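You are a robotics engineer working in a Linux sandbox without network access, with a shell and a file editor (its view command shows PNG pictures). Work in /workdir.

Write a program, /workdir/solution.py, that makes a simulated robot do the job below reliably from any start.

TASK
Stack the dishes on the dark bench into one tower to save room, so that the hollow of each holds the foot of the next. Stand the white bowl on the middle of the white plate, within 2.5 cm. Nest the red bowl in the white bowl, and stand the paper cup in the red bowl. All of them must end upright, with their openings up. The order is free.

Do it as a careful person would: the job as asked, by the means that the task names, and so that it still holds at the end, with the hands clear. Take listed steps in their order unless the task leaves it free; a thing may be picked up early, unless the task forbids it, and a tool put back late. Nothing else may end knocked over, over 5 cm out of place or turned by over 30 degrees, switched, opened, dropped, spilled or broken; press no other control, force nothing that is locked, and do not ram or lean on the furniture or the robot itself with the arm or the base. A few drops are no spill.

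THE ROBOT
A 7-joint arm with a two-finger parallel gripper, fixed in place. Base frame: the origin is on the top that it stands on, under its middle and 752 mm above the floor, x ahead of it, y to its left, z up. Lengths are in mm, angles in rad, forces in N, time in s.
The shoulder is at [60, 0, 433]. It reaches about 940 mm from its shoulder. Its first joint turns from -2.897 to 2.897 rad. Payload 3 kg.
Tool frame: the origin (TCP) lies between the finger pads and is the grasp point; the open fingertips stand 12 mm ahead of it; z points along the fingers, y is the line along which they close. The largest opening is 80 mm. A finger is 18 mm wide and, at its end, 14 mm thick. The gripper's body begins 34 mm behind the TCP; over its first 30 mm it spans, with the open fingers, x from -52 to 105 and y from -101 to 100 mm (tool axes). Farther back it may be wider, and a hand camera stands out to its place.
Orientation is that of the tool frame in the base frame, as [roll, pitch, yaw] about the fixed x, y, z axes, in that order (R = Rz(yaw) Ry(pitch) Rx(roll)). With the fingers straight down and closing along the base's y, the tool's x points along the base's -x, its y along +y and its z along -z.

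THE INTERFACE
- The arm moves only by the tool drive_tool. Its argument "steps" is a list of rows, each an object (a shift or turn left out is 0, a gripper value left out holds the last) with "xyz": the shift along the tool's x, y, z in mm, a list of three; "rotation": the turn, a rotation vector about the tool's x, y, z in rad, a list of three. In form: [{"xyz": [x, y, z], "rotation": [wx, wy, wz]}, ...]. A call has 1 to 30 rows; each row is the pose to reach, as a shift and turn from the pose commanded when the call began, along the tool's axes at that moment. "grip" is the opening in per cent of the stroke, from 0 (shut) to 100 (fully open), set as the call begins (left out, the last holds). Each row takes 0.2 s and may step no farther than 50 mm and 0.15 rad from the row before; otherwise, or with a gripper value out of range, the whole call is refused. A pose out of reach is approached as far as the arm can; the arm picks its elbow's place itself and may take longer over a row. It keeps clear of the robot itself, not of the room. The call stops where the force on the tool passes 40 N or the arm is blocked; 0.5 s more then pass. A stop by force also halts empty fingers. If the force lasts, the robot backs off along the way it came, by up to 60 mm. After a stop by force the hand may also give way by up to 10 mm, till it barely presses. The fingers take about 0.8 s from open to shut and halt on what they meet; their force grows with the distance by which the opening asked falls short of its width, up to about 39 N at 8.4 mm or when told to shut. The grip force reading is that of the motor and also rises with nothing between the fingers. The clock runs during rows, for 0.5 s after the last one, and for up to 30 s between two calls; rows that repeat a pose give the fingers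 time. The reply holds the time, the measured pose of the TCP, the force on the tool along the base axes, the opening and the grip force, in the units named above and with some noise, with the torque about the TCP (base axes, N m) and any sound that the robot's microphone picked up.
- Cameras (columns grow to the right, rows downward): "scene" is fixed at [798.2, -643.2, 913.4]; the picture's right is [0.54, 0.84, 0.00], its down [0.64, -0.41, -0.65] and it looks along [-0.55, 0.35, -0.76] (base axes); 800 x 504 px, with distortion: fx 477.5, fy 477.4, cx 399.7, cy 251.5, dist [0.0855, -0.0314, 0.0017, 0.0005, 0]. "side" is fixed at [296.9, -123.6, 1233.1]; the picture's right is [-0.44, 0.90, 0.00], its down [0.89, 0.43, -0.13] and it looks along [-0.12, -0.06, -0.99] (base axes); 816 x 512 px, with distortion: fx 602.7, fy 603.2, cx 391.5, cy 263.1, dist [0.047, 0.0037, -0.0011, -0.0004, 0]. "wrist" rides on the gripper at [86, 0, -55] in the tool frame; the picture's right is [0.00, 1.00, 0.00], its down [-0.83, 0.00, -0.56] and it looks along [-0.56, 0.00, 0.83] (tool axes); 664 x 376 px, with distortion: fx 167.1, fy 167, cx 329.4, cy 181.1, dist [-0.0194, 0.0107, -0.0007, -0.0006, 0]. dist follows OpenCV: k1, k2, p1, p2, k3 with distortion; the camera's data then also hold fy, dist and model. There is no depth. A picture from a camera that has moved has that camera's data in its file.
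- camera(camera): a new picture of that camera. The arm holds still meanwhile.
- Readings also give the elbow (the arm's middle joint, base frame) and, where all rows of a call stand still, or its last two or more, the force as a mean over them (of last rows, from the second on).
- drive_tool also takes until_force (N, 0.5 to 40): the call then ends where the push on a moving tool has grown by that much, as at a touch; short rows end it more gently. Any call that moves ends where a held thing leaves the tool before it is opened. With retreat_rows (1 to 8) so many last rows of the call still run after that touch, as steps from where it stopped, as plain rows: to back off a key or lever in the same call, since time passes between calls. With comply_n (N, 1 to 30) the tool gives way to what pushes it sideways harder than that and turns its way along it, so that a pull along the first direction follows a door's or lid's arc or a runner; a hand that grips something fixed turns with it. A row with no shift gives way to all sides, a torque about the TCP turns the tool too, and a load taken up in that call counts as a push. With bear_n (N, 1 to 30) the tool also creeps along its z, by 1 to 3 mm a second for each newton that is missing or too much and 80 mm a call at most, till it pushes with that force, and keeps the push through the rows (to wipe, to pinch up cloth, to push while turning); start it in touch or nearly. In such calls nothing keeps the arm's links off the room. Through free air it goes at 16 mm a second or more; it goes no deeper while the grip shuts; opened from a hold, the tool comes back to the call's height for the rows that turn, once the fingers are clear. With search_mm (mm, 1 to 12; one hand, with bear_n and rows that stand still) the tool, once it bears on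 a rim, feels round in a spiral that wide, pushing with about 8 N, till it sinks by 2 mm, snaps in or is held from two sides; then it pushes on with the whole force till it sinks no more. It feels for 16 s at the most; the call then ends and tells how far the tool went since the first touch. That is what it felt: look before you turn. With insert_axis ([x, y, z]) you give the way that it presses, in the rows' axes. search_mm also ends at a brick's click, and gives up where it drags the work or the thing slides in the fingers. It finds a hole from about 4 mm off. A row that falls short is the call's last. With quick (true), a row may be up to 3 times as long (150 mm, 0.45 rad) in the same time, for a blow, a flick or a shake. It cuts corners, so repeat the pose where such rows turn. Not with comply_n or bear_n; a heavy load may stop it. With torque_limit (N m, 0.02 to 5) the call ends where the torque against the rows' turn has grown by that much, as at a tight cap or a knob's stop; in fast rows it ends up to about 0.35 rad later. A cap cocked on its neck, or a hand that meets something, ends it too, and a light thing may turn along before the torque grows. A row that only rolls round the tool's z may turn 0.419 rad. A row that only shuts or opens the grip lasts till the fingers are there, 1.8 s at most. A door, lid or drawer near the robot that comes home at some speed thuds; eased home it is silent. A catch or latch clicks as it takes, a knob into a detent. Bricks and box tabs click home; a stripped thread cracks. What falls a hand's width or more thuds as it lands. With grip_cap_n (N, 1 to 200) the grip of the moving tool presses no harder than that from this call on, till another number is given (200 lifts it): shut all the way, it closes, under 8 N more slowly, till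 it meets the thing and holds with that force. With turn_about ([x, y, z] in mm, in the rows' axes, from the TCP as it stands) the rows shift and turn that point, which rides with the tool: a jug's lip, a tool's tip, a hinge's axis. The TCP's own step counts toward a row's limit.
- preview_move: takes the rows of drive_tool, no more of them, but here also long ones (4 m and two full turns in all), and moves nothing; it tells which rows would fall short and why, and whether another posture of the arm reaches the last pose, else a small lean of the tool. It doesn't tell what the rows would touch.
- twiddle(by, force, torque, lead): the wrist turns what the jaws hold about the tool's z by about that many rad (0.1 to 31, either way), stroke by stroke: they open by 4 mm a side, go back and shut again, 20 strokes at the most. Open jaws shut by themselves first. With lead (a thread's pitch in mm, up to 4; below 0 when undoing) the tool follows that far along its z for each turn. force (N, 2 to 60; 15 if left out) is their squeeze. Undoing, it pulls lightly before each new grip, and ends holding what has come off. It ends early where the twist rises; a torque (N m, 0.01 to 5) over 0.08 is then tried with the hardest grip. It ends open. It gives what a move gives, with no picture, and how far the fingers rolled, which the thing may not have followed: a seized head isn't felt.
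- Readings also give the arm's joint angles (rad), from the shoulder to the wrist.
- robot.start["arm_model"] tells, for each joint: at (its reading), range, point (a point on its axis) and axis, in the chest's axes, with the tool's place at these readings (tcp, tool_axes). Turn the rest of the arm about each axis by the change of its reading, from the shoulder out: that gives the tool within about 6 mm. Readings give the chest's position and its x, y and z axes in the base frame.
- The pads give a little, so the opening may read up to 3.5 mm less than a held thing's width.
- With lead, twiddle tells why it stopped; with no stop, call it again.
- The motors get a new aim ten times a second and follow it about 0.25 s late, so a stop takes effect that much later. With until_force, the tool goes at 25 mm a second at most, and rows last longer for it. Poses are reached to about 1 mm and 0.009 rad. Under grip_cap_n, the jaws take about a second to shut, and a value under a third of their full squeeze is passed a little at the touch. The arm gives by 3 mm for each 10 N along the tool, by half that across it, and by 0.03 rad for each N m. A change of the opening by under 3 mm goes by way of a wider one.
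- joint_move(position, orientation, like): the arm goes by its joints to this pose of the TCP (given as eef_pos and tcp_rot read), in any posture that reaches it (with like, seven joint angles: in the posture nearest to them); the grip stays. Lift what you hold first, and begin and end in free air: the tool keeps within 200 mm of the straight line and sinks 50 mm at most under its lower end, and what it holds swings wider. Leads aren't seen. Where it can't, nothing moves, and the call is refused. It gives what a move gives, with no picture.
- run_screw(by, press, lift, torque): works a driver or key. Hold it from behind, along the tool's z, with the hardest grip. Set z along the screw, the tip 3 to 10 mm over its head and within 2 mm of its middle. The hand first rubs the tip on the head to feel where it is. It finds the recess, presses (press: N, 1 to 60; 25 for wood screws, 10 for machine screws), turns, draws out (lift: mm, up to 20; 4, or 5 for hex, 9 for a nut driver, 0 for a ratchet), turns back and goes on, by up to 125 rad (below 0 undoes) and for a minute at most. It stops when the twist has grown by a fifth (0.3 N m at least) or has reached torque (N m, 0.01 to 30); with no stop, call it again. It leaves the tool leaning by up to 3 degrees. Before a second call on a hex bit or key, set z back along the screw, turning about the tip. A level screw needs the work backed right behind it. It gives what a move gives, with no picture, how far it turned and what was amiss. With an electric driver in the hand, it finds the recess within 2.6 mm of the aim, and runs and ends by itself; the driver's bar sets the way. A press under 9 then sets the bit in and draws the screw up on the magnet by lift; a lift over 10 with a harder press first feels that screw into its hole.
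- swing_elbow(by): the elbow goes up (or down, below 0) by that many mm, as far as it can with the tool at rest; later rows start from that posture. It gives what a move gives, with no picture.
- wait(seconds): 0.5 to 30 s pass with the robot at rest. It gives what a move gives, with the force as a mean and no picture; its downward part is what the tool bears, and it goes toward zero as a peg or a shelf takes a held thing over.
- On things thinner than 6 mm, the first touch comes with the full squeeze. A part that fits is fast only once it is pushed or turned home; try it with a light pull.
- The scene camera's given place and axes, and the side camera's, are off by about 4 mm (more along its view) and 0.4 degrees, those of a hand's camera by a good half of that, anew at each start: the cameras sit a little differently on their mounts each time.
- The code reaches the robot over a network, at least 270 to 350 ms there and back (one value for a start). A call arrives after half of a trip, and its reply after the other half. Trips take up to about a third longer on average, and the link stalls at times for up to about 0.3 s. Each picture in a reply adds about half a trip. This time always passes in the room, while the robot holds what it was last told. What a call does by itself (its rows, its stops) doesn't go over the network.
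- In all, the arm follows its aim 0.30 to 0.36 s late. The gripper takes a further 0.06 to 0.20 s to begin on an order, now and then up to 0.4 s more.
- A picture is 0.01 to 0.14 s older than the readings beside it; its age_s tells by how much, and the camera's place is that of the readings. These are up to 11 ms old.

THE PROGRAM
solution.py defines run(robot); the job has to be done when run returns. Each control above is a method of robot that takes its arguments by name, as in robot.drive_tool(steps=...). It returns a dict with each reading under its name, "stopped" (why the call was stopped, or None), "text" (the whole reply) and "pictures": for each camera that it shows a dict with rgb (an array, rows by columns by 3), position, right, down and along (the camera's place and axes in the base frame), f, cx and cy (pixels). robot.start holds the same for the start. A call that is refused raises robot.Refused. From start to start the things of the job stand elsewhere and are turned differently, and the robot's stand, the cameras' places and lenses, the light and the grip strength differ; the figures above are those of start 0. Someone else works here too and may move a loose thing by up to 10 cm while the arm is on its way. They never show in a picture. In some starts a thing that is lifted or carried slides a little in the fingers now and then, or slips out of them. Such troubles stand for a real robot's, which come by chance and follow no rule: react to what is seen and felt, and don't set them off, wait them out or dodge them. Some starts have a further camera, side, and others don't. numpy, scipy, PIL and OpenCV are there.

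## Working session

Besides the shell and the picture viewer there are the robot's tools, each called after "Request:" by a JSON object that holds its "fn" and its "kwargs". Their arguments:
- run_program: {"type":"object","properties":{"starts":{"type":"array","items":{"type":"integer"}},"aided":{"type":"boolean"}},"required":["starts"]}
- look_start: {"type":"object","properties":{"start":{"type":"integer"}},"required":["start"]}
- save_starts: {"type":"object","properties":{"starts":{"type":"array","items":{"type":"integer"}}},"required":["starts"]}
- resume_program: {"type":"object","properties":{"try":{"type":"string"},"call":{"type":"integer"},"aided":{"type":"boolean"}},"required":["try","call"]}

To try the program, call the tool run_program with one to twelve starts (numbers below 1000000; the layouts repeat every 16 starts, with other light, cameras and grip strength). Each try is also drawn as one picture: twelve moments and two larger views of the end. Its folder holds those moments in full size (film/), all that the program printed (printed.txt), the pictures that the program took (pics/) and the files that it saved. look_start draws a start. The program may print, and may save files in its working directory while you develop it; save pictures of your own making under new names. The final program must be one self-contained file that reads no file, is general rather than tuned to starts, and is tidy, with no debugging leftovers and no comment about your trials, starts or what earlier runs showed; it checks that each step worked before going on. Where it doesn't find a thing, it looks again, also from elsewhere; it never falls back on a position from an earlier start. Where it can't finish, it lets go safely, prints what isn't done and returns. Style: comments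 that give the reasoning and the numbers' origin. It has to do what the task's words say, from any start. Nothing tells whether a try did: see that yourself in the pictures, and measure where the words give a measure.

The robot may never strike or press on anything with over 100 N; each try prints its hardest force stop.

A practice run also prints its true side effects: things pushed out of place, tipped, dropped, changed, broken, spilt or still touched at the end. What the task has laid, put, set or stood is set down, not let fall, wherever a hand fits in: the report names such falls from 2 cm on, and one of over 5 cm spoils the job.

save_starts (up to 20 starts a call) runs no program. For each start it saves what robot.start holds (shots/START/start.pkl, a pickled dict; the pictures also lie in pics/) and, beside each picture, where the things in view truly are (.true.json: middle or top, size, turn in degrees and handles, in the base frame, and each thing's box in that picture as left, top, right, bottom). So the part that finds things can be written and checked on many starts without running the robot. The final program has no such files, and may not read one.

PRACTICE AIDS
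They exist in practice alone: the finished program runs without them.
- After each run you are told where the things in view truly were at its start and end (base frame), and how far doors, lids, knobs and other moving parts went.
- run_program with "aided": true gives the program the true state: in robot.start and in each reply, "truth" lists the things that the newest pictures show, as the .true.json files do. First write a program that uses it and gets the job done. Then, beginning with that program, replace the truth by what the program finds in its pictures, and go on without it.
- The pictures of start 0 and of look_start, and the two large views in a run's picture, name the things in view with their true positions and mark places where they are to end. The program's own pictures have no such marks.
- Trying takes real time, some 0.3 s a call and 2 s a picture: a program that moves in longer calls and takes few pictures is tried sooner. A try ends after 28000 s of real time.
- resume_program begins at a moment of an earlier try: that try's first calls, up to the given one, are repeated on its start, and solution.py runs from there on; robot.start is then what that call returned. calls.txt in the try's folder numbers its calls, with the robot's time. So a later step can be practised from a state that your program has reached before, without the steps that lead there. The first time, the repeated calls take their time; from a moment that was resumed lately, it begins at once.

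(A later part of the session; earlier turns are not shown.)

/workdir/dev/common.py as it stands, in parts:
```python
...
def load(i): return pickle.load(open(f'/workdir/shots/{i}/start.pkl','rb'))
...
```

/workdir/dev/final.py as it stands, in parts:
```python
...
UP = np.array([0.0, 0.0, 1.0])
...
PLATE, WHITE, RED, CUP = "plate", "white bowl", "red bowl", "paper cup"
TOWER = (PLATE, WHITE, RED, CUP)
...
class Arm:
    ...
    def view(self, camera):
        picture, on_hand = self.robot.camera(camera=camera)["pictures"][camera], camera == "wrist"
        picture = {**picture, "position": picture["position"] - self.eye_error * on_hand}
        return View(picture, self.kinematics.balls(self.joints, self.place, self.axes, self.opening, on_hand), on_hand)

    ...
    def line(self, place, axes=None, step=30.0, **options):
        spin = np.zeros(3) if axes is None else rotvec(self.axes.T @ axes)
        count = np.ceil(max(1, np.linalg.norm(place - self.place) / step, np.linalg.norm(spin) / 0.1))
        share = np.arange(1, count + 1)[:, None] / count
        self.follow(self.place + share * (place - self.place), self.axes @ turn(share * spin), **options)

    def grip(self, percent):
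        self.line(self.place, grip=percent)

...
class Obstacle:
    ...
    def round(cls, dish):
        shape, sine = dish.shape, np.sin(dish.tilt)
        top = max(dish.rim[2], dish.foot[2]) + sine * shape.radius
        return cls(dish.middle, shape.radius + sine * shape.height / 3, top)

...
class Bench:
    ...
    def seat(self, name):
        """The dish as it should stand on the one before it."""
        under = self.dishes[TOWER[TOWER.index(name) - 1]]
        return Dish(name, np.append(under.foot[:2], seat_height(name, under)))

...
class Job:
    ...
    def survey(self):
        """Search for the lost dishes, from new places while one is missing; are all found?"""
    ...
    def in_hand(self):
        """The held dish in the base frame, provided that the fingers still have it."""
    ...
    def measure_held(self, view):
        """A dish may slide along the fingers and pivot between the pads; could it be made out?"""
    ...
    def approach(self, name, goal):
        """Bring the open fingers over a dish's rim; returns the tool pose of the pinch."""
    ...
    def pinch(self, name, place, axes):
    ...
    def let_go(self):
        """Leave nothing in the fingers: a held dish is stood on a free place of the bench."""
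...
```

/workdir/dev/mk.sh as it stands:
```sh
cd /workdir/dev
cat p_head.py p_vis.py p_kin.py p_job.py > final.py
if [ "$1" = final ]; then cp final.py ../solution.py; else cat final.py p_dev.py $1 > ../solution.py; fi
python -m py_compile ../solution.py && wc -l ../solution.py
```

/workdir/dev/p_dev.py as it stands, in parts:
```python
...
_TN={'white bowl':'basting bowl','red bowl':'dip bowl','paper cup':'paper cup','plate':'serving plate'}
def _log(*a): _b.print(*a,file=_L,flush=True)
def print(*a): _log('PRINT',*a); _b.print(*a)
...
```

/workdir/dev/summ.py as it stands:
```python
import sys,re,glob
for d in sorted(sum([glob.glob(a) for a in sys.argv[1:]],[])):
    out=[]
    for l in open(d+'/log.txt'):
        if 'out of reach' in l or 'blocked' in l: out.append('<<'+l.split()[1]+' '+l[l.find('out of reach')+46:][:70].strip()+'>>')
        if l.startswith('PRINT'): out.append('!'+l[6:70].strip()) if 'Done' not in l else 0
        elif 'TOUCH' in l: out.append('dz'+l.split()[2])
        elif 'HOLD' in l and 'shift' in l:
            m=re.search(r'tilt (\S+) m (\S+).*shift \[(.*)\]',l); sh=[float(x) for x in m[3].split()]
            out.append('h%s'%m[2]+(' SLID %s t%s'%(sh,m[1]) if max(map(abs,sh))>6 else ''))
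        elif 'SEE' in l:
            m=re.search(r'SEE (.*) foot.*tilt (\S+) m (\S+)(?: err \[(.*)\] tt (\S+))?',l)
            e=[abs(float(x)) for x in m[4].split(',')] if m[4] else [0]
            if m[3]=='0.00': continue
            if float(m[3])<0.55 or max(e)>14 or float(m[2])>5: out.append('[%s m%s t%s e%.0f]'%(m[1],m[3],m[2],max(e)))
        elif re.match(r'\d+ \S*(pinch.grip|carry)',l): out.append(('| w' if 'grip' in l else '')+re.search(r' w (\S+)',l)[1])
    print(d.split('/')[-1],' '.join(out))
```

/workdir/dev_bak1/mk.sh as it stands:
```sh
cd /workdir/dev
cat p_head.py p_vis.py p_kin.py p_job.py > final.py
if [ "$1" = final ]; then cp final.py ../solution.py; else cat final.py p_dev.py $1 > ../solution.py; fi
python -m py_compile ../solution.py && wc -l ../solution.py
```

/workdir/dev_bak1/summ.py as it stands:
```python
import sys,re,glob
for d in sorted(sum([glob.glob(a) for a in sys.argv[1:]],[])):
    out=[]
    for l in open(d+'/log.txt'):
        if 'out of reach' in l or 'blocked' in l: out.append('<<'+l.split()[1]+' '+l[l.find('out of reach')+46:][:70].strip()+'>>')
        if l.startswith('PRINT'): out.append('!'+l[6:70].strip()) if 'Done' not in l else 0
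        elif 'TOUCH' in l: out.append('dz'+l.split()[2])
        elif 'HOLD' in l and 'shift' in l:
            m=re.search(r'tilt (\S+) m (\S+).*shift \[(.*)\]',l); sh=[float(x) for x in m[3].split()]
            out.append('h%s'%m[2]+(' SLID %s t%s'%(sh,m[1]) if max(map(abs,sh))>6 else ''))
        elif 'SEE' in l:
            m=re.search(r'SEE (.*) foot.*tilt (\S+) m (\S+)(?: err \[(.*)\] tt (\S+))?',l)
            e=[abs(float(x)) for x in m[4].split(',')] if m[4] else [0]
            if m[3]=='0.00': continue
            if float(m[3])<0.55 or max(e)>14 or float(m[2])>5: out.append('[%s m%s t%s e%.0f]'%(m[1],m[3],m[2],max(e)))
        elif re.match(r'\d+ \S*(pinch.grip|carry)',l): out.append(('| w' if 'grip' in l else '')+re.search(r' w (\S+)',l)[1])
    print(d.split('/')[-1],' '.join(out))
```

View /workdir/runs/037_start402/film.png

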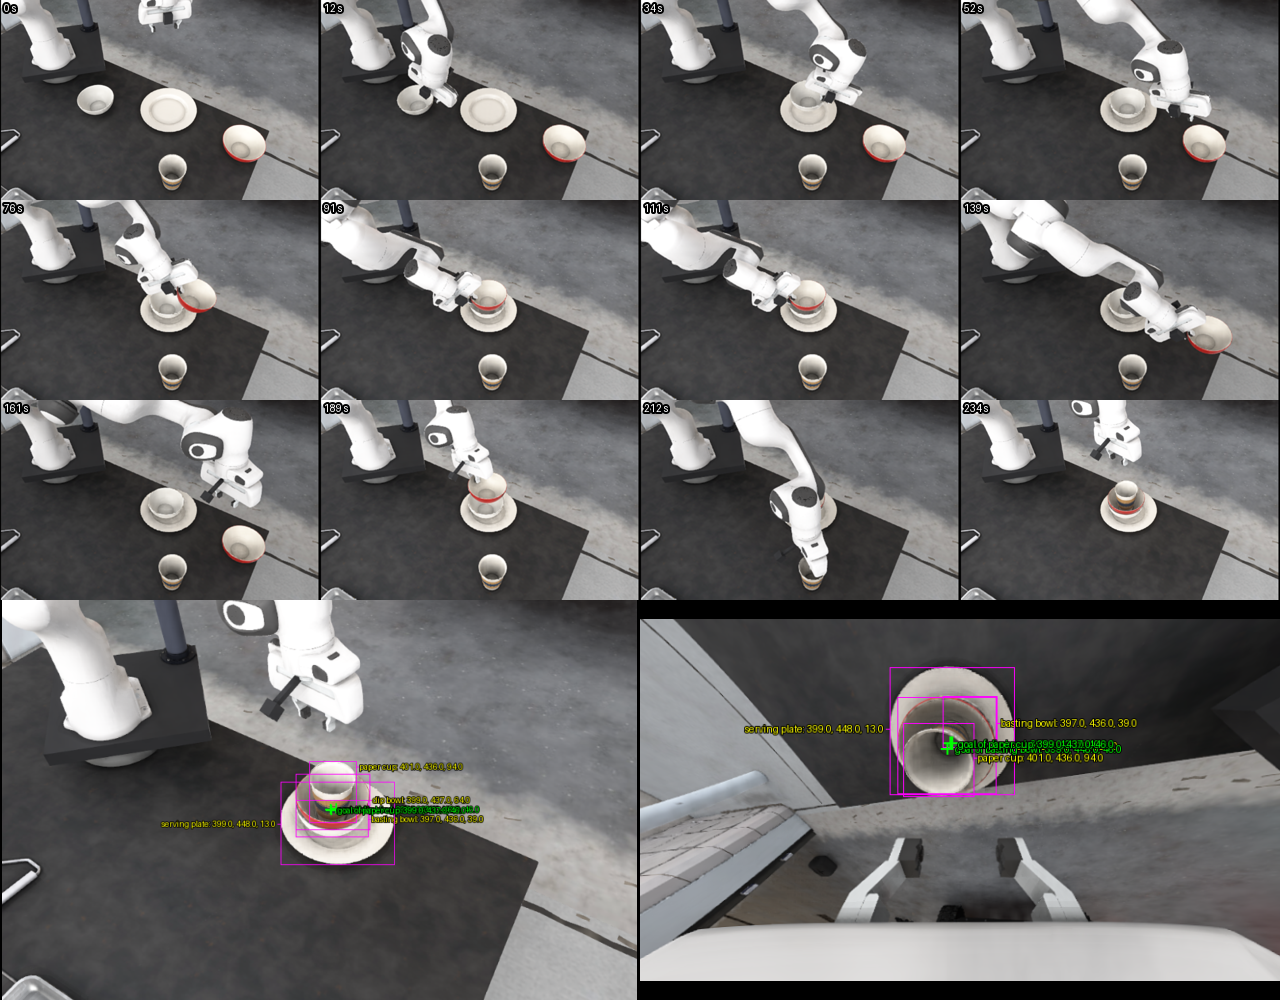

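```bash
cd /workdir && ls runs/037_start402 runs/037_start402/pics | head -70 | tr '\n' ' '; cut -c1-170 runs/037_start402/calls.txt | sed -n 18,75p
```

```text
runs/037_start402: calls.txt film film.png pics printed.txt solution.py  runs/037_start402/pics: 000_scene.json 000_scene.png 000_side.json 000_side.png 000_wrist.json 000_wrist.png 001_scene.json 001_scene.png 002_side.json 002_side.png 003_wrist.json 003_wrist.png 006_wrist.json 006_wrist.png 008_wrist.json 008_wrist.png 013_wrist.json 013_wrist.png 016_wrist.json 016_wrist.png 024_wrist.json 024_wrist.png 027_wrist.json 027_wrist.png 029_wrist.json 029_wrist.png 034_wrist.json 034_wrist.png 037_wrist.json 037_wrist.png 039_wrist.json 039_wrist.png 042_wrist.json 042_wrist.png 047_wrist.json 047_wrist.png 049_wrist.json 049_wrist.png 055_wrist.json 055_wrist.png 057_wrist.json 057_wrist.png 062_wrist.json 062_wrist.png 064_wrist.json 064_wrist.png 069_wrist.json 069_wrist.png 072_wrist.json 072_wrist.png 084_wrist.json 084_wrist.png 086_wrist.json 086_wrist.png 091_wrist.json 091_wrist.png 094_wrist.json 094_wrist.png 102_wrist.json 102_wrist.png 104_wrist.json 18 44.9 s drive_tool
19 46.4 s drive_tool
20 46.7 s camera
21 51.6 s drive_tool
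22 51.9 s camera
23 56.3 s drive_tool
24 56.7 s camera
25 62.7 s drive_tool
26 64.7 s drive_tool
27 67.4 s drive_tool
28 67.7 s camera
29 75.5 s drive_tool
30 75.8 s camera
31 79.3 s drive_tool
32 79.6 s camera
33 84.6 s drive_tool
34 85.0 s camera
35 86.8 s drive_tool
36 90.4 s drive_tool
37 92.4 s drive_tool
38 92.8 s camera
39 94.9 s drive_tool
40 95.3 s camera
41 97.2 s drive_tool
42 100.5 s drive_tool
43 102.5 s drive_tool
44 102.8 s camera
45 105.0 s drive_tool
46 105.3 s camera
47 107.1 s drive_tool
48 110.4 s drive_tool
49 112.3 s drive_tool
50 112.7 s camera
51 114.9 s drive_tool
52 115.2 s camera
53 117.2 s drive_tool
54 120.6 s drive_tool
55 122.7 s drive_tool
56 123.1 s camera
57 138.9 s drive_tool
58 139.3 s camera
59 141.0 s drive_tool
60 144.5 s drive_tool
61 147.4 s drive_tool
62 149.7 s drive_tool
63 151.3 s drive_tool
64 152.7 s drive_tool
65 160.8 s drive_tool
66 163.4 s drive_tool
67 165.9 s joint_move
68 166.2 s camera
69 168.2 s drive_tool
70 168.5 s camera
71 171.9 s drive_tool
72 173.8 s drive_tool
73 176.3 s drive_tool
74 176.7 s camera
75 189.1 s drive_tool
```

```bash
cd /workdir && cp solution.py dev/final_037.py && sh dev/mk.sh
```

```text
1188 ../solution.py
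```

Request:
{"fn": "run_program", "kwargs": {"starts": [402], "aided": true}}

```text
start 402: the program ran to its end; ended at 131 s after 58 calls; force stops 0; side effects: none; picture: runs/038_start402/film.png
truly, at the start (base frame, mm): basting bowl middle [306.0, 157.0, 34.0], turned 9.0 degrees; serving plate middle [399.0, 448.0, 13.0], turned 122.0 degrees; dip bowl middle [649.0, 662.0, 34.0], turned -60.0 degrees; paper cup middle [705.0, 378.0, 56.0], turned 162.0 degrees
truly, at the end (base frame, mm): basting bowl middle [398.0, 445.0, 39.0], turned 28.0 degrees; serving plate middle [399.0, 448.0, 13.0], turned 122.0 degrees; dip bowl middle [396.0, 445.0, 64.0], turned -58.0 degrees; paper cup middle [395.0, 444.0, 94.0], turned -173.0 degrees
truly, parts that move: yellow lighter trigger slides from 0 (shut) to 9 (open) mm: -0 at the start, -0 to -0 on the way, -0 at the end
Done: plate, white bowl, red bowl and paper cup stand in one tower.
```

```bash
cd /workdir && python - <<'EOF'
import json,glob,numpy as np
np.set_printoptions(precision=2,suppress=True)
for f in sorted(glob.glob('runs/037_start402/pics/0[2-8]*_wrist.json')):
    c=json.load(open(f)); 
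    Rc=np.array([c['right'],c['down'],c['along']]).T
    T=np.array([[0,1,0],[-0.83,0,-0.56],[-0.56,0,0.83]]).T
    R=Rc@np.linalg.inv(T); p=np.array(c['position'])-R@[86,0,-55]
    print(f[-14:-11],p.round(0),'z',R[:,2],'y',R[:,1],'lean %.0f'%np.degrees(np.arccos(-R[2,2])))
EOF
cat > solution.py <<'EOF'
def run(robot):
    print(robot.start["text"][:900])
EOF
```

```text
024 [437. 518. 150.] z [-0.13 -0.26 -0.95] y [ 0.44  0.85 -0.3 ] lean 17
027 [579. 590. 155.] z [ 0.21  0.22 -0.95] y [0.66 0.69 0.3 ] lean 18
029 [591. 602.  98.] z [ 0.21  0.22 -0.95] y [0.66 0.69 0.3 ] lean 18
034 [539. 542. 123.] z [ 0.18  0.23 -0.95] y [0.56 0.78 0.29] lean 17
037 [462. 462. 192.] z [ 0.2   0.47 -0.86] y [0.3  0.81 0.51] lean 31
039 [440. 434. 188.] z [ 0.17  0.57 -0.8 ] y [0.21 0.77 0.6 ] lean 37
042 [393. 378. 148.] z [ 0.08  0.73 -0.68] y [0.04 0.68 0.73] lean 47
047 [393. 382. 141.] z [ 0.08  0.72 -0.69] y [0.04 0.69 0.73] lean 47
049 [392. 381. 143.] z [ 0.08  0.72 -0.69] y [0.04 0.69 0.73] lean 47
055 [393. 378. 143.] z [ 0.08  0.72 -0.69] y [0.05 0.69 0.73] lean 47
057 [392. 378. 143.] z [ 0.08  0.72 -0.69] y [0.04 0.69 0.73] lean 47
062 [391. 375. 143.] z [ 0.08  0.72 -0.69] y [0.04 0.69 0.73] lean 47
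064 [392. 376. 143.] z [ 0.08  0.72 -0.69] y [0.04 0.69 0.73] lean 47
069 [389. 374. 167.] z [ 0.08  0.72 -0.68] y [0.05 0.68 0.73] lean 47
072 [629. 603. 106.] z [ 0.28  0.67 -0.68] y [0.22 0.65 0.73] lean 47
084 [584. 585. 157.] z [ 0.19  0.23 -0.95] y [-0.61 -0.73 -0.3 ] lean 18
086 [597. 594. 100.] z [ 0.19  0.23 -0.95] y [-0.61 -0.73 -0.3 ] lean 17
```

Request:
{"fn": "resume_program", "kwargs": {"try": "runs/037_start402", "call": 62, "aided": true}}

```text
start 402: the program ran to its end; ended at 149 s after 0 calls; force stops 0; side effects: dip bowl is still touched; picture: runs/039_start402/film.png
truly, at the start (base frame, mm): basting bowl middle [306.0, 157.0, 34.0], turned 9.0 degrees; serving plate middle [399.0, 448.0, 13.0], turned 122.0 degrees; dip bowl middle [649.0, 662.0, 34.0], turned -60.0 degrees; paper cup middle [705.0, 378.0, 56.0], turned 162.0 degrees
truly, at the end (base frame, mm): basting bowl middle [400.0, 448.0, 39.0], turned 25.0 degrees; serving plate middle [399.0, 448.0, 13.0], turned 122.0 degrees; dip bowl middle [582.0, 661.0, 42.0], turned -32.0 degrees; paper cup middle [705.0, 378.0, 56.0], turned 162.0 degrees
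clock: 149.2
eef_pos: [567.6, 597.1, 82.8]
tcp_rot: [2.175, -0.004, 2.916]
wrist_force: [0.4, -0.4, -0.1]
mean force: [-0.11, -0.02, -1.3]
wrist_torque: [0.01, -0.01, 0.01]
width: 24.1
grasp_force: 0.3
joint angles: [0.18, 1.524, 0.848, 1.435, -0.377, -0.176, 0.674]
elbow: [362.2, 117.4, 393.8]
joints allow a turn about the tool's z of: [2.967, -5.061]
chest position: [0.0, 0.0, 433.0]
chest axes: [[1.0, 0.0, 0.0], [0.0, 1.0, 0.0], [0.0, 0.0, 1.0]]
```

```bash
cd /workdir && sh dev/mk.sh final; grep -h -o "stopped[^[]*" runs/0[2-3]*/log.txt | sed 's/[0-9]\+/N/g' | sort | uniq -c | sort -rn | head; grep -l -E "SLID|xxxx" /dev/null; python dev/summ.py 'runs/02[4-9]_*' 'runs/03[0-6]_*' 2>/dev/null | grep -E "SLID \[[^]]*\] t[1-9][0-9]" | cut -c1-420 | head -30; cat dev/x_shove.py
```

```text
1141 ../solution.py
    235 stopped in row N: the force on the tool changed by as much as was ask 
    131 stopped in row N: the force on the tool changed by as much as was aske 
      2 stopped in row N: the held thing left the tool; the commanded pose is  
      1 stopped in row N: the held thing left the tool; the commanded pose is 
      1 stopped in row N: the force on the tool changed by as much as was asked; the commanded pose now lies on the row's line, as far along as the tool got).
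027_start345 | w11.6 5.1 h0.80 SLID [33.4, 41.2, 18.7] t36.2 !Setback: the plate isn't where it was. 0.0 | w11.2 9.9 h0.80 dz0.8 | w11.0 11.0 h0.88 dz8.5 | w4.8 4.8 h0.77 dz-1.5
030_start358 | w10.0 10.0 h0.88 22.9 h0.85 SLID [4.5, 26.7, 15.6] t20.2 13.6 h0.85 13.6 h0.76 dz0.7 | w9.7 9.7 h0.77 9.7 h0.81 dz6.3 | w2.9 2.9 h0.82 dz-1.9
033_start254 !PUSHED red bowl to r 904 tilt 0 | w11.1 11.1 h0.79 27.5 0.2 !Setback: the white bowl slipped out of the fingers. [white bowl m0.52 t0.0 e2] | w11.9 12.7 h0.85 SLID [1.3, 11.4, 6.4] t10.9 12.7 h0.74 dz1.3 | w10.0 10.0 h0.77 10.0 h0.77 dz10.4 | w3.4 3.4 h0.79 dz-2.1
035_start364 | w11.9 14.4 h0.83 SLID [-12.5, -29.8, 13.5] t28.4 14.4 h0.86 13.2 h0.85 12.2 h0.79 dz2.8 | w10.2 10.3 h0.77 10.3 h0.88 dz6.3 | w3.7 3.5 h0.86 dz-1.6
036_start373 [plate m0.98 t0.0 e16] [white bowl m0.94 t0.0 e16] | w11.5 11.5 h0.84 11.5 h0.80 dz0.7 | w9.9 12.7 h0.87 SLID [8.0, -38.4, 8.0] t27.4 12.7 h0.83 dz22.2 12.6 h0.85 12.6 h0.85 dz21.5 12.6 h0.86 12.6 h0.85 dz22.2 12.6 h0.85 12.6 h0.85 dz22.3 !Setback: the red bowl doesn't go down into its place. 11.3 h0.78 11.3 h0.86 dz1.6 | w9.9 9.9 h0.80 9.9 h0.80 dz6.2 | w3.0 2.9 h0.82 dz-2.1

def run(robot):
    j=Job(_R(robot)); a=j.arm; j.survey()
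    j.pinch(WHITE,*j.approach(WHITE,j.bench.seat(WHITE)))
    def T(tag):
        r=robot.camera(camera='scene'); _b.print(tag,a.place.round(),a.opening,(a.stopped or '')[:30],{o['name'][:5]:(o['centre'],o['tilt']) for o in r['truth'] if o['name'] in('serving plate','basting bowl')})
    a.line(a.place+8*UP); T('lifted')
    d=j.in_hand(); p=j.bench.dishes[PLATE].foot; u=unit((p-d.foot)*[1,1,0]); D=apart(p,d.foot)
    a.line(a.place+u*(D-200)); T('gate')
    for k in range(3):
        r=a.place.copy(); a.line(a.place+u*60,step=35,until_force=2); T('guard %.0f'%np.linalg.norm(a.place-r))
    r=robot.drive_tool(steps=[{'xyz':((u*k*5)@a.axes).tolist()} for k in range(1,4)]); _b.print(r['wrist_force'])
```

```bash
cd /workdir && ls runs/037_start402/film; python - <<'EOF'
from PIL import Image
import glob
fs=['037','039','042','047','069','072']
ims=[Image.open(f'runs/037_start402/pics/{f}_wrist.png').convert('RGB').resize((498,282)) for f in fs]
S=Image.new('RGB',(498*3,282*2+500))
for i,m in enumerate(ims): S.paste(m,((i%3)*498,(i//3)*282))
fl=sorted(glob.glob('runs/037_start402/film/*'))
print(fl)
for k,i in enumerate((5,7)):
    m=Image.open(fl[i]).convert('RGB'); print(m.size); S.paste(m.resize((747,470)),(k*747,570))
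S.save('dev/s.png')
EOF
```

```text
00_0s.png
01_12s.png
02_34s.png
03_52s.png
04_76s.png
05_91s.png
06_111s.png
07_139s.png
08_161s.png
09_189s.png
10_212s.png
11_234s.png
['runs/037_start402/film/00_0s.png', 'runs/037_start402/film/01_12s.png', 'runs/037_start402/film/02_34s.png', 'runs/037_start402/film/03_52s.png', 'runs/037_start402/film/04_76s.png', 'runs/037_start402/film/05_91s.png', 'runs/037_start402/film/06_111s.png', 'runs/037_start402/film/07_139s.png', 'runs/037_start402/film/08_161s.png', 'runs/037_start402/film/09_189s.png', 'runs/037_start402/film/10_212s.png', 'runs/037_start402/film/11_234s.png']
(640, 400)
(640, 400)
```

View /workdir/dev/s.png

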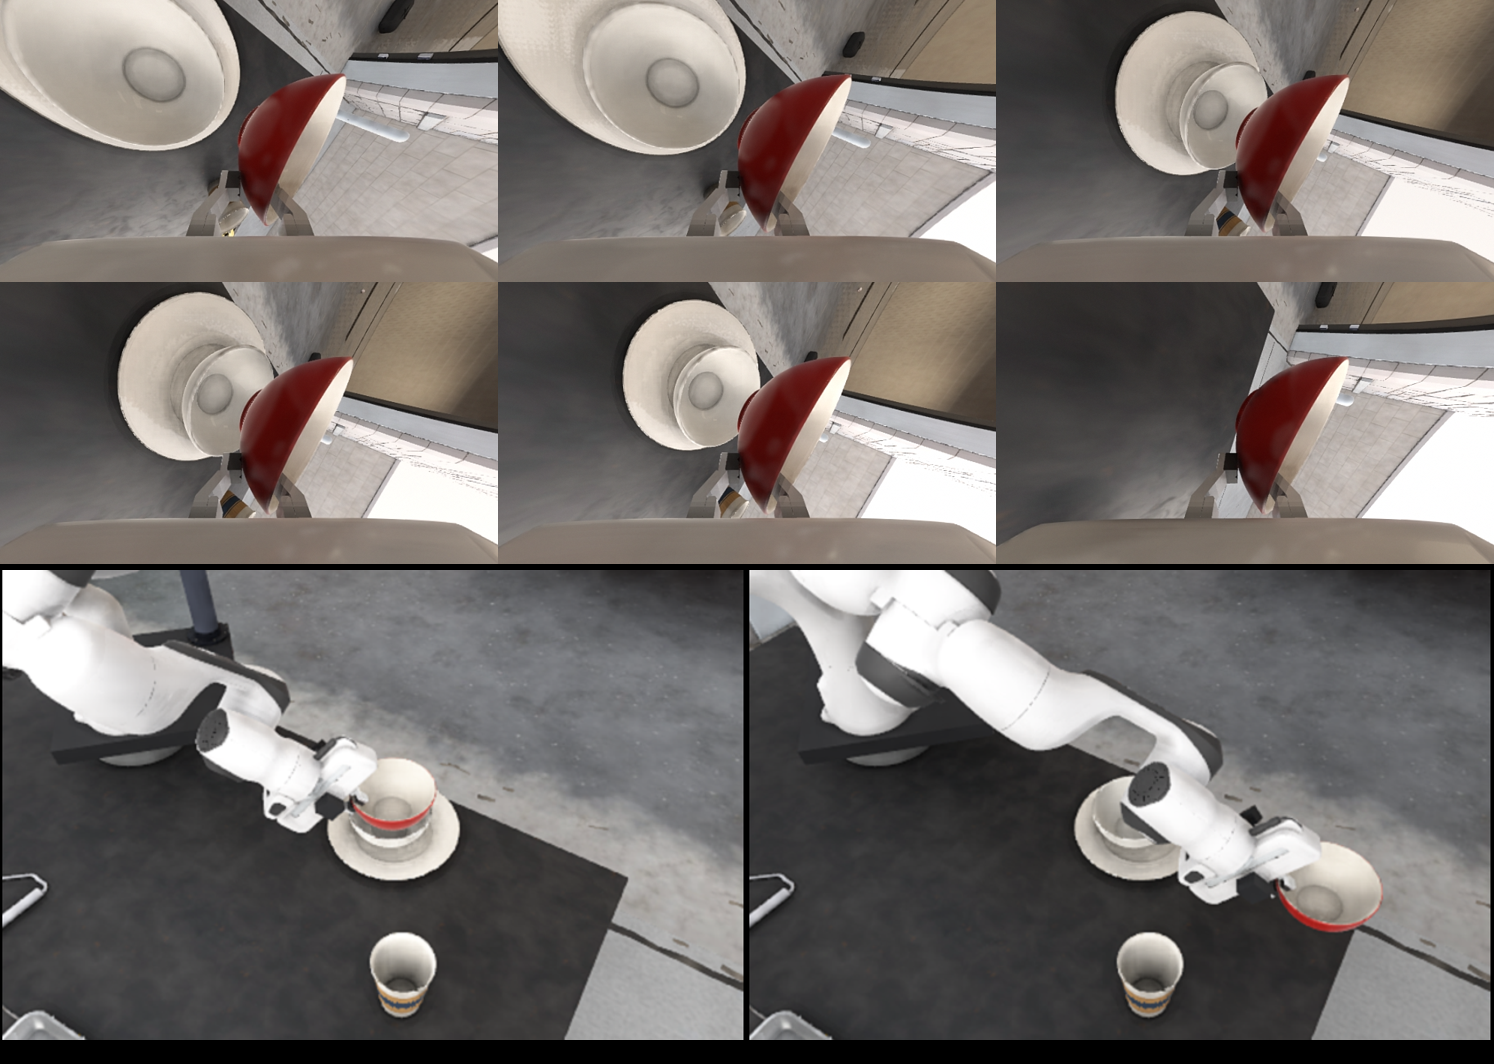

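```bash
cd /workdir && cat dev/x_drop.py | head -40; cat dev/x_hold3.py | head -30; grep -v best runs/035_start364/log.txt | sed -n '20,46p' | sed 's/ T \[[^]]*\]//' | cut -c1-180
```

```text
_carry=Job.carry; _DROPPED=set()
def carry(self,goal):
    a=self.arm; name=goal.name
    if name in _DROPPED: return _carry(self,goal)
    _DROPPED.add(name)
    rng=np.random.default_rng(int(abs(a.robot.start['eef_pos'][0]*10))+TOWER.index(name)); short=rng.choice([0,12,25,45,70,100])
    fol=a.follow
    def follow(P,A,**o):
        del a.follow
        d=apart(P,P[-1]); k=int(np.argmax(d<=short)); P=P.copy()
        if k and short: f=(short-d[k])/(d[k-1]-d[k]); P[k]=P[k]+f*(P[k-1]-P[k])
        fol(P[:k+1],A[:k+1]); print('DROP',name,short); a.grip(40); a.grip(0)
    a.follow=follow
    return _carry(self,goal)
Job.carry=carry

def _run(robot):
    job=Job(robot); a=job.arm; name=CUP
    def truth():
        a.view('wrist'); t=_T[_TN[name]]; return np.array(t['centre']),t['tilt']
    for c in a.cameras: a.view(c)
    for n in TOWER: job.record(Dish(n,np.array(_T[_TN[n]]['centre'])*[1,1,0]))
    out=[]; home=job.dishes[name]
    side,swing=job.choose_pinch(home,home)
    p,R=pinch_poses(home,side,swing); job.travel(p-110*R[:,2],R)
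    for i in range(12):
            depth,lean=((20,0.13),(27,0.13))[(i+int(abs(a.robot.start['eef_pos'][0])))%2]; rad=float(SHAPES[name].radius_at(112-depth))-1
            PINCHES[name]=Pinch(rad,depth,lean)
            c,t=truth()
            if c[2]<0 or t>15: out.append('gone'); break
            for k in range(3):
                d=Dish(name,c-56*UP); p,R=pinch_poses(d,side,swing); a.line(p-60*R[:,2],R,grip=60)
                if i: break
                c0=c; c,t=truth()
                if np.linalg.norm(c0-c)<4: break
            a.line(p,R,step=10,until_force=5); a.grip(0); w0=a.opening; a.force=a.robot.r.wait(seconds=0.5)['grasp_force'] if i==0 else a.force; rel=c-a.place
            if w0<1: out.append('miss'); a.grip(60); a.line(a.place+55*UP); continue
            th=np.linspace(0,4*np.pi,22); P=np.vstack([p+UP*15,p+UP*35,p+UP*50+25*np.c_[np.sin(th),0*th,1-np.cos(th)]*[1,0,0.5]])
            a.follow(P,np.tile(R,(len(P),1,1))); st=a.stopped; w1=a.opening; c1,t1=truth()
            sh=c1-a.place-rel
            if w1<1: out.append('d%d DROP %s moved %.0f t%d'%(depth,st and st[11:17],apart(c1,c),t1))
            elif np.linalg.norm(sh)>4 or t1>3: out.append('d%d %s t%d w%.1f'%(depth,sh.astype(int).tolist(),t1,w1))
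            else: out.append('%d:%.1f'%(depth,w1))
            if w1>=1:
                a.line(a.place+(home.foot-c1)*[1,1,0]) if apart(home.foot,c1)<30 else 0
10 advance.carry 22.9 [341.6, 434.6, 93.4] F [-0.2, -0.3, -0.2] w 14.4 23.9 [1.11, 0.65, -0.14, 2.08, 0.43, 0.69, -1.27]  
11 PIC wrist
   HOLD white bowl foot [297.4, 434.6, 21.4] tilt 28.4 m 0.83 err [-0.5, -1.4, 0.3] tt 28 shift [-12.5 -29.8  13.5]
12 advance.carry 25.4 [341.0, 434.8, 98.0] F [-0.5, 0.1, -3.6] w 14.4 24.0 [1.11, 0.64, -0.14, 2.09, 0.42, 0.7, -1.26] stopped in row 2: the force on the tool changed by as much as
13 PIC wrist
   HOLD white bowl foot [297.3, 434.5, 26.7] tilt 28.8 m 0.86 err [-0.8, -1.6, 0.5] tt 28 shift [ 0.4 -0.3 -0.8]
14 advance.carry 32.7 [356.0, 347.4, 153.0] F [-0.3, -0.4, -3.8] w 13.2 24.3 [1.04, 0.47, -0.23, 2.2, 0.37, 0.95, -1.25] stopped in row 6: the force on the tool changed by as much 
15 PIC wrist
   HOLD white bowl foot [306.8, 343.3, 90.3] tilt 19.7 m 0.85 err [-0.1, -1.5, 1.3] tt 19 shift [ 2.2 -2.9 -3. ]
16 advance.carry 42.4 [376.6, 176.3, 98.5] F [-0.2, -0.2, -3.5] w 12.2 24.2 [0.75, 0.64, -0.32, 2.21, 0.45, 1.18, -1.38]  
17 PIC wrist
   HOLD white bowl foot [312.0, 180.2, 56.0] tilt 2.2 m 0.79 err [-0.5, -1.6, 1.9] tt 2 shift [ 3.9 -1.  -1.7]
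   SEE plate foot [313.2, 182.4, 0.0] tilt 0.0 m 0.91 err [-1.8, 1.4, 0.0] tt 0
18 advance.lower.lower 44.6 [378.9, 177.7, 97.6] F [-0.3, -0.8, -3.5] w 12.2 23.8 [0.75, 0.65, -0.32, 2.2, 0.45, 1.18, -1.38]  
19 advance.lower.lower 47.0 [378.6, 178.6, 66.9] F [0.0, 0.3, -3.3] w 12.2 24.0 [0.75, 0.74, -0.31, 2.16, 0.49, 1.14, -1.41]  
20 advance.lower.lower 50.0 [377.7, 179.3, 50.4] F [-0.2, 0.5, -2.5] w 12.2 24.3 [0.74, 0.78, -0.29, 2.14, 0.5, 1.12, -1.42] stopped in row 10: the force on the tool changed by as 
   TOUCH dz 2.8 True
21 advance.release.grip 51.4 [377.8, 179.3, 50.5] F [0.01, 0.31, -0.78] w 24.2 0.0 [0.74, 0.78, -0.29, 2.14, 0.5, 1.12, -1.42]  
22 advance.release.withdraw 53.1 [409.7, 182.1, 81.9] F [-0.6, -0.4, -0.3] w 24.2 0.1 [0.72, 0.74, -0.31, 2.07, 0.45, 1.22, -1.39]  
23 advance.release.withdraw 54.5 [409.7, 181.5, 131.6] F [-0.1, -1.0, 0.0] w 47.8 0.1 [0.73, 0.61, -0.34, 2.13, 0.4, 1.28, -1.35]  
   SEE white bowl foot [313.2, 182.4, 5.0] tilt 0.0 m 0.00 err [1.2, -0.6, -49.0] tt 2
24 PIC wrist
   SEE plate foot [313.2, 181.8, 0.0] tilt 0.0 m 0.92 err [-1.8, 0.8, 0.0] tt 0
   SEE white bowl foot [313.8, 184.9, 5.0] tilt 0.0 m 0.78 err [-2.2, -0.1, 0.0] tt 0
25 advance.approach.travel 60.7 [490.4, -156.8, 154.0] F [-0.1, 0.2, 0.7] w 47.8 0.1 [0.29, 0.5, -0.64, 2.3, 0.6, 0.82, -1.59]  
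26 advance.approach.travel.repose 63.0 [491.0, -158.3, 155.7] F [0.8, -0.9, 0.0] w 47.8 0.0 [-0.38, 0.39, 0.0, 2.32, 0.19, 0.71, -1.31]  
27 PIC wrist
```

```bash
cd /workdir && cat > dev/x_droop.py <<'EOF'

_carry=Job.carry; _DONE=set(); _WHICH=(WHITE,RED)
def carry(self,goal):
    a=self.arm; name=goal.name
    if name in _DONE or name not in _WHICH: return _carry(self,goal)
    _DONE.add(name); a.line(a.place+30*UP,step=15); out=[]
    for pc in (22,25,27,29,31,33):
        a.grip(pc); a.grip(0); a.view('wrist'); t=_T[_TN[name]]['tilt']; out.append((pc,a.opening,t))
        if t>22 or a.opening<1: break
    _log('PRINT DROOP',name[:3],out[-2:])
    return _carry(self,goal)
Job.carry=carry
EOF
sh dev/mk.sh x_droop.py
```

```text
1200 ../solution.py
```

Request:
{"fn": "run_program", "kwargs": {"starts": [2,8,5], "aided": true}}

```text
start 2: the program ran to its end; ended at 193 s after 94 calls; force stops 0; side effects: none; picture: runs/040_start2/film.png
truly, at the start (base frame, mm): basting bowl middle [306.0, 157.0, 34.0], turned 9.0 degrees; serving plate middle [399.0, 448.0, 13.0], turned 122.0 degrees; dip bowl middle [649.0, 662.0, 34.0], turned -60.0 degrees; paper cup middle [705.0, 378.0, 56.0], turned 162.0 degrees; lifting hook middle [311.0, -280.0, 7.0], turned -139.0 degrees
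truly, at the end (base frame, mm): basting bowl middle [399.0, 450.0, 39.0], turned 21.0 degrees; serving plate middle [399.0, 448.0, 13.0], turned 122.0 degrees; dip bowl middle [398.0, 450.0, 64.0], turned -34.0 degrees; paper cup middle [396.0, 451.0, 94.0], turned -173.0 degrees
truly, parts that move: yellow lighter trigger slides from 0 (shut) to 9 (open) mm: -0 at the start, -0 to -0 on the way, -0 at the end
Setback: the white bowl slipped out of the fingers.
Setback: the red bowl slipped out of the fingers.
Done: plate, white bowl, red bowl and paper cup stand in one tower.

start 8: the program ran to its end; ended at 191 s after 92 calls; force stops 0; side effects: none; picture: runs/040_start8/film.png
truly, at the start (base frame, mm): basting bowl middle [333.0, 105.0, 34.0], turned 130.0 degrees; serving plate middle [624.0, 100.0, 13.0], turned -1.0 degrees; dip bowl middle [927.0, 166.0, 34.0], turned -110.0 degrees; paper cup middle [846.0, -110.0, 56.0], turned -43.0 degrees; lifting hook middle [122.0, -318.0, 7.0], turned 176.0 degrees
truly, at the end (base frame, mm): basting bowl middle [623.0, 98.0, 39.0], turned 116.0 degrees; serving plate middle [624.0, 100.0, 13.0], turned -1.0 degrees; dip bowl middle [622.0, 99.0, 64.0], turned -129.0 degrees; paper cup middle [621.0, 96.0, 94.0], turned -26.0 degrees
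truly, parts that move: yellow lighter trigger slides from 0 (shut) to 9 (open) mm: -0 at the start, -0 to -0 on the way, -0 at the end
Setback: the white bowl slipped out of the fingers.
Setback: the red bowl slipped out of the fingers.
Done: plate, white bowl, red bowl and paper cup stand in one tower.

start 5: the program ran to its end; ended at 203 s after 104 calls; force stops 0; side effects: none; picture: runs/040_start5/film.png
truly, at the start (base frame, mm): basting bowl middle [57.0, 363.0, 34.0], turned 118.0 degrees; serving plate middle [318.0, 78.0, 13.0], turned -24.0 degrees; dip bowl middle [434.0, -307.0, 34.0], turned -42.0 degrees; paper cup middle [168.0, -306.0, 56.0], turned -20.0 degrees
truly, at the end (base frame, mm): basting bowl middle [318.0, 79.0, 39.0], turned 24.0 degrees; serving plate middle [318.0, 78.0, 13.0], turned -24.0 degrees; dip bowl middle [319.0, 78.0, 64.0], turned 26.0 degrees; paper cup middle [318.0, 74.0, 94.0], turned 65.0 degrees
truly, parts that move: yellow lighter trigger slides from 0 (shut) to 9 (open) mm: -0 at the start, -0 to -0 on the way, -0 at the end
Setback: the white bowl slipped out of the fingers.
Setback: the red bowl slipped out of the fingers.
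Done: plate, white bowl, red bowl and paper cup stand in one tower.
```

```bash
cd /workdir && grep -h DROOP runs/040_*/log.txt; grep -v best runs/040_start2/log.txt | sed -n '17,40p' | sed 's/ T \[[^]]*\]//' | cut -c1-130; grep -n "advance.carry" runs/030_start358/log.txt | head -4 | cut -c1-150
```

```text
PRINT DROOP whi [(22, 0.0, 0)]
PRINT DROOP red [(22, 2.8, 0), (25, 0.0, 0)]
PRINT DROOP whi [(31, 2.9, 0), (33, 3.1, 0)]
PRINT DROOP red [(22, 0.0, 0)]
PRINT DROOP whi [(22, 0.0, 0)]
PRINT DROOP red [(22, 3.8, 1), (25, 0.0, 0)]
8 advance.approach.travel 23.4 [240.9, 302.1, 157.5] F [-0.8, 0.0, -0.2] w 48.2 0.0 [0.65, 0.21, 0.38, 2.67, -0.47, 0.58, -1.75]  
9 PIC wrist
   SEE white bowl foot [247.1, 201.0, -0.0] tilt 1.1 m 0.92 err [-1.0, 0.6, -0.0] tt 0
   SEE white bowl foot [247.1, 201.0, 0.0] tilt 1.1 m 0.92 err [-1.0, 0.6, -0.0] tt 0
10 advance.approach 25.6 [239.1, 288.8, 97.0] F [0.1, 0.3, 0.0] w 48.2 0.1 [0.75, 0.4, 0.21, 2.64, -0.69, 0.44, -1.59]  
11 PIC wrist
   SEE white bowl foot [246.8, 201.0, -0.9] tilt 0.8 m 0.91 err [-1.2, 0.5, -0.9] tt 0
   SEE white bowl foot [246.8, 201.0, 0.0] tilt 0.8 m 0.91 err [-1.2, 0.5, -0.0] tt 0
12 advance.pinch 29.3 [242.5, 269.8, 49.4] F [0.1, -0.8, 1.0] w 48.2 0.0 [0.83, 0.56, 0.07, 2.6, -0.87, 0.32, -1.46]  
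13 advance.pinch.grip 30.9 [242.7, 269.7, 49.5] F [0.47, -0.48, 0.29] w 10.6 44.1 [0.82, 0.56, 0.08, 2.6, -0.87, 0.33, -1.47]  
   HOLD white bowl foot [246.7, 201.9, -0.0] tilt 0.0 m 0.91 err [-1.3, 0.9, -0.0] tt 0 
14 advance.carry 32.4 [242.8, 269.2, 80.4] F [0.2, 0.9, -2.7] w 14.0 29.6 [0.76, 0.44, 0.14, 2.66, -0.8, 0.38, -1.54]  
15 advance.carry.grip 33.8 [242.9, 269.4, 80.0] F [0.02, 0.76, -0.99] w 17.3 0.6 [0.76, 0.45, 0.15, 2.65, -0.78, 0.38, -1.55]  
16 advance.carry.grip 35.2 [242.8, 269.3, 79.9] F [0.2, 0.4, -0.01] w 0.0 30.8 [0.76, 0.45, 0.15, 2.65, -0.78, 0.38, -1.55]  
17 PIC wrist
PRINT DROOP whi [(22, 0.0, 0)]
PRINT Setback: the white bowl slipped out of the fingers.
18 let_go.release.grip 37.4 [242.9, 269.4, 79.9] F [0.12, -0.36, 0.05] w 24.3 0.0 [0.76, 0.45, 0.15, 2.65, -0.78, 0.38, -1.55]  
19 let_go.release.withdraw 39.0 [241.5, 282.0, 121.8] F [0.3, 0.7, 1.0] w 24.3 0.1 [0.69, 0.31, 0.28, 2.69, -0.62, 0.48, -1.67]  
20 let_go.release.withdraw 40.4 [241.0, 283.8, 170.7] F [0.5, -0.5, 0.9] w 48.0 0.1 [0.63, 0.12, 0.39, 2.74, -0.41, 0.58, -1.83]  
21 PIC scene
22 PIC side
23 PIC wrist
   SEE white bowl foot [245.2, 190.9, 1.1] tilt 1.2 m 0.93 err [-1.9, 0.6, 1.1] tt 0
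29:10 advance.carry 24.1 [586.7, 372.1, 93.2] F [-0.1, 0.5, -2.2] T [0.22, 0.13, -0.01] w 10.0 27.8 [0.54, 0.86, 0.14, 1.7, -0.62, 0.73, 0.61]  
33:12 advance.carry 27.4 [581.7, 359.2, 108.7] F [0.2, 0.3, 0.6] T [0.0, 0.02, -0.01] w 22.9 0.3 [0.53, 0.8, 0.13, 1.77, -0.62, 0.72, 0.63] stopped in
37:14 advance.carry 29.9 [581.7, 359.3, 110.3] F [0.6, -0.8, -2.0] T [0.21, 0.08, -0.01] w 13.6 28.5 [0.52, 0.79, 0.13, 1.77, -0.61, 0.72, 0.62] stopp
41:16 advance.carry 41.7 [504.6, 170.7, 112.4] F [-0.3, -0.7, -2.9] T [0.21, 0.05, 0.02] w 13.6 28.1 [0.63, 0.56, -0.1, 2.23, -0.89, 0.77, 1.09]  
```

```bash
cd /workdir && cat > dev/x_droop0.py <<'EOF'

def _run(robot):
    j=Job(robot); a=j.arm; j.survey()
    for caps in ((16,12,9,7,5,3),(2,),(4,),(1,)):
        j.survey()
        j.pinch(WHITE,*j.approach(WHITE,j.bench.seat(WHITE))); a.line(a.place+22*UP,step=15); out=[]
        for c in caps:
            a.line(a.place,grip_cap_n=c); w=a.opening; a.line(a.place,grip_cap_n=200); a.view('wrist'); t=_T[_TN[WHITE]]; out.append((c,w,a.opening,t['tilt'],round(t['centre'][2])))
            if a.opening<1: break
        _b.print(out)
        try: j.in_hand(); j.measure_held(a.view('wrist'))
        except Setback: pass
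        j.let_go()
EOF
sh dev/mk.sh x_droop0.py
```

```text
1201 ../solution.py
```

Request:
{"fn": "run_program", "kwargs": {"starts": [1], "aided": true}}

```text
start 1: the program ran to its end; ended at 178 s after 99 calls; force stops 0; side effects: none; picture: runs/041_start1/film.png
truly, at the start (base frame, mm): basting bowl middle [180.0, 360.0, 34.0], turned -53.0 degrees; serving plate middle [440.0, 34.0, 13.0], turned 139.0 degrees; dip bowl middle [569.0, -201.0, 34.0], turned -63.0 degrees; paper cup middle [335.0, -145.0, 56.0], turned -140.0 degrees
truly, at the end (base frame, mm): basting bowl middle [184.0, 362.0, 34.0], turned -43.0 degrees; serving plate middle [440.0, 34.0, 13.0], turned 139.0 degrees; dip bowl middle [569.0, -201.0, 34.0], turned -63.0 degrees; paper cup middle [335.0, -145.0, 56.0], turned -140.0 degrees
[(16, 11.7, 11.2, 2, 54), (12, 13.0, 12.9, 14, 41), (9, 13.6, 12.8, 13, 41), (7, 13.5, 12.5, 13, 41), (5, 13.4, 13.0, 14, 41), (3, 13.4, 12.6, 13, 41)]
[(2, 13.9, 11.5, 1, 54)]
[(4, 12.7, 9.7, 0, 56)]
[(1, 14.1, 12.7, 11, 45)]
```

```bash
cd /workdir && cat > dev/x_droop.py <<'EOF'

_carry=Job.carry; _DONE=set(); _WHICH=(WHITE,RED)
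def carry(self,goal,*A,**K):
    a=self.arm; name=goal.name
    if name in _DONE or name not in _WHICH: return _carry(self,goal,*A,**K)
    _DONE.add(name); rng=np.random.default_rng(int(abs(a.robot.start['eef_pos'][0]*10))+TOWER.index(name))
    a.line(a.place+rng.choice([30,38,45,45])*UP,step=15); out=[]
    for c in (12,9,6,4,2):
        a.line(a.place,grip_cap_n=c); a.line(a.place,grip_cap_n=200); a.view('wrist'); t=_T[_TN[name]]['tilt']; out.append((c,a.opening,t))
        if t>18 or a.opening<1: break
    _log('PRINT DROOP',name[:3],out[-1:])
    return _carry(self,goal,*A,**K)
Job.carry=carry
EOF
sh dev/mk.sh x_droop.py
```

```text
1201 ../solution.py
```

Request:
{"fn": "run_program", "kwargs": {"starts": [2,18,8,5], "aided": true}}

```text
start 2: the program ran to its end; ended at 323 s after 136 calls; force stops 0; side effects: none; picture: runs/042_start2/film.png
truly, at the start (base frame, mm): basting bowl middle [306.0, 157.0, 34.0], turned 9.0 degrees; serving plate middle [399.0, 448.0, 13.0], turned 122.0 degrees; dip bowl middle [649.0, 662.0, 34.0], turned -60.0 degrees; paper cup middle [705.0, 378.0, 56.0], turned 162.0 degrees; lifting hook middle [311.0, -280.0, 7.0], turned -139.0 degrees
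truly, at the end (base frame, mm): basting bowl middle [398.0, 446.0, 39.0], turned 9.0 degrees; serving plate middle [399.0, 448.0, 13.0], turned 122.0 degrees; dip bowl middle [398.0, 445.0, 64.0], turned -58.0 degrees; paper cup middle [398.0, 443.0, 94.0], turned -175.0 degrees
truly, parts that move: yellow lighter trigger slides from 0 (shut) to 9 (open) mm: -0 at the start, -0 to -0 on the way, -0 at the end
Setback: the white bowl can't be made out in the fingers.
Setback: the red bowl doesn't go down into its place.
Done: plate, white bowl, red bowl and paper cup stand in one tower.

start 18: the program ran to its end; ended at 239 s after 112 calls; force stops 0; side effects: none; picture: runs/042_start18/film.png
truly, at the start (base frame, mm): basting bowl middle [306.0, 157.0, 34.0], turned 9.0 degrees; serving plate middle [399.0, 448.0, 13.0], turned 122.0 degrees; dip bowl middle [649.0, 662.0, 34.0], turned -60.0 degrees; paper cup middle [705.0, 378.0, 56.0], turned 162.0 degrees
truly, at the end (base frame, mm): basting bowl middle [401.0, 448.0, 39.0], turned 77.0 degrees; serving plate middle [399.0, 448.0, 13.0], turned 122.0 degrees; dip bowl middle [404.0, 448.0, 64.0], turned -80.0 degrees; paper cup middle [404.0, 447.0, 94.0], turned -174.0 degrees
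truly, parts that move: yellow lighter trigger slides from 0 (shut) to 9 (open) mm: -0 at the start, -0 to -0 on the way, -0 at the end
Setback: the red bowl doesn't go down into its place.
Done: plate, white bowl, red bowl and paper cup stand in one tower.

start 8: the program ran to its end; ended at 260 s after 115 calls; force stops 0; side effects: none; picture: runs/042_start8/film.png
truly, at the start (base frame, mm): basting bowl middle [333.0, 105.0, 34.0], turned 130.0 degrees; serving plate middle [624.0, 100.0, 13.0], turned -1.0 degrees; dip bowl middle [927.0, 166.0, 34.0], turned -110.0 degrees; paper cup middle [846.0, -110.0, 56.0], turned -43.0 degrees; lifting hook middle [122.0, -318.0, 7.0], turned 176.0 degrees
truly, at the end (base frame, mm): basting bowl middle [621.0, 93.0, 39.0], turned 158.0 degrees; serving plate middle [624.0, 100.0, 13.0], turned -1.0 degrees; dip bowl middle [623.0, 94.0, 64.0], turned -101.0 degrees; paper cup middle [621.0, 96.0, 94.0], turned -22.0 degrees
truly, parts that move: yellow lighter trigger slides from 0 (shut) to 9 (open) mm: -0 at the start, -0 to -0 on the way, -0 at the end
Setback: the red bowl doesn't go down into its place.
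Done: plate, white bowl, red bowl and paper cup stand in one tower.

start 5: the program ran to its end; ended at 160 s after 73 calls; force stops 0; side effects: none; picture: runs/042_start5/film.png
truly, at the start (base frame, mm): basting bowl middle [57.0, 363.0, 34.0], turned 118.0 degrees; serving plate middle [318.0, 78.0, 13.0], turned -24.0 degrees; dip bowl middle [434.0, -307.0, 34.0], turned -42.0 degrees; paper cup middle [168.0, -306.0, 56.0], turned -20.0 degrees
truly, at the end (base frame, mm): basting bowl middle [319.0, 80.0, 39.0], turned 44.0 degrees; serving plate middle [318.0, 78.0, 13.0], turned -24.0 degrees; dip bowl middle [320.0, 80.0, 64.0], turned 17.0 degrees; paper cup middle [321.0, 79.0, 94.0], turned 65.0 degrees
truly, parts that move: yellow lighter trigger slides from 0 (shut) to 9 (open) mm: -0 at the start, -0 to -0 on the way, -0 at the end
Done: plate, white bowl, red bowl and paper cup stand in one tower.
```

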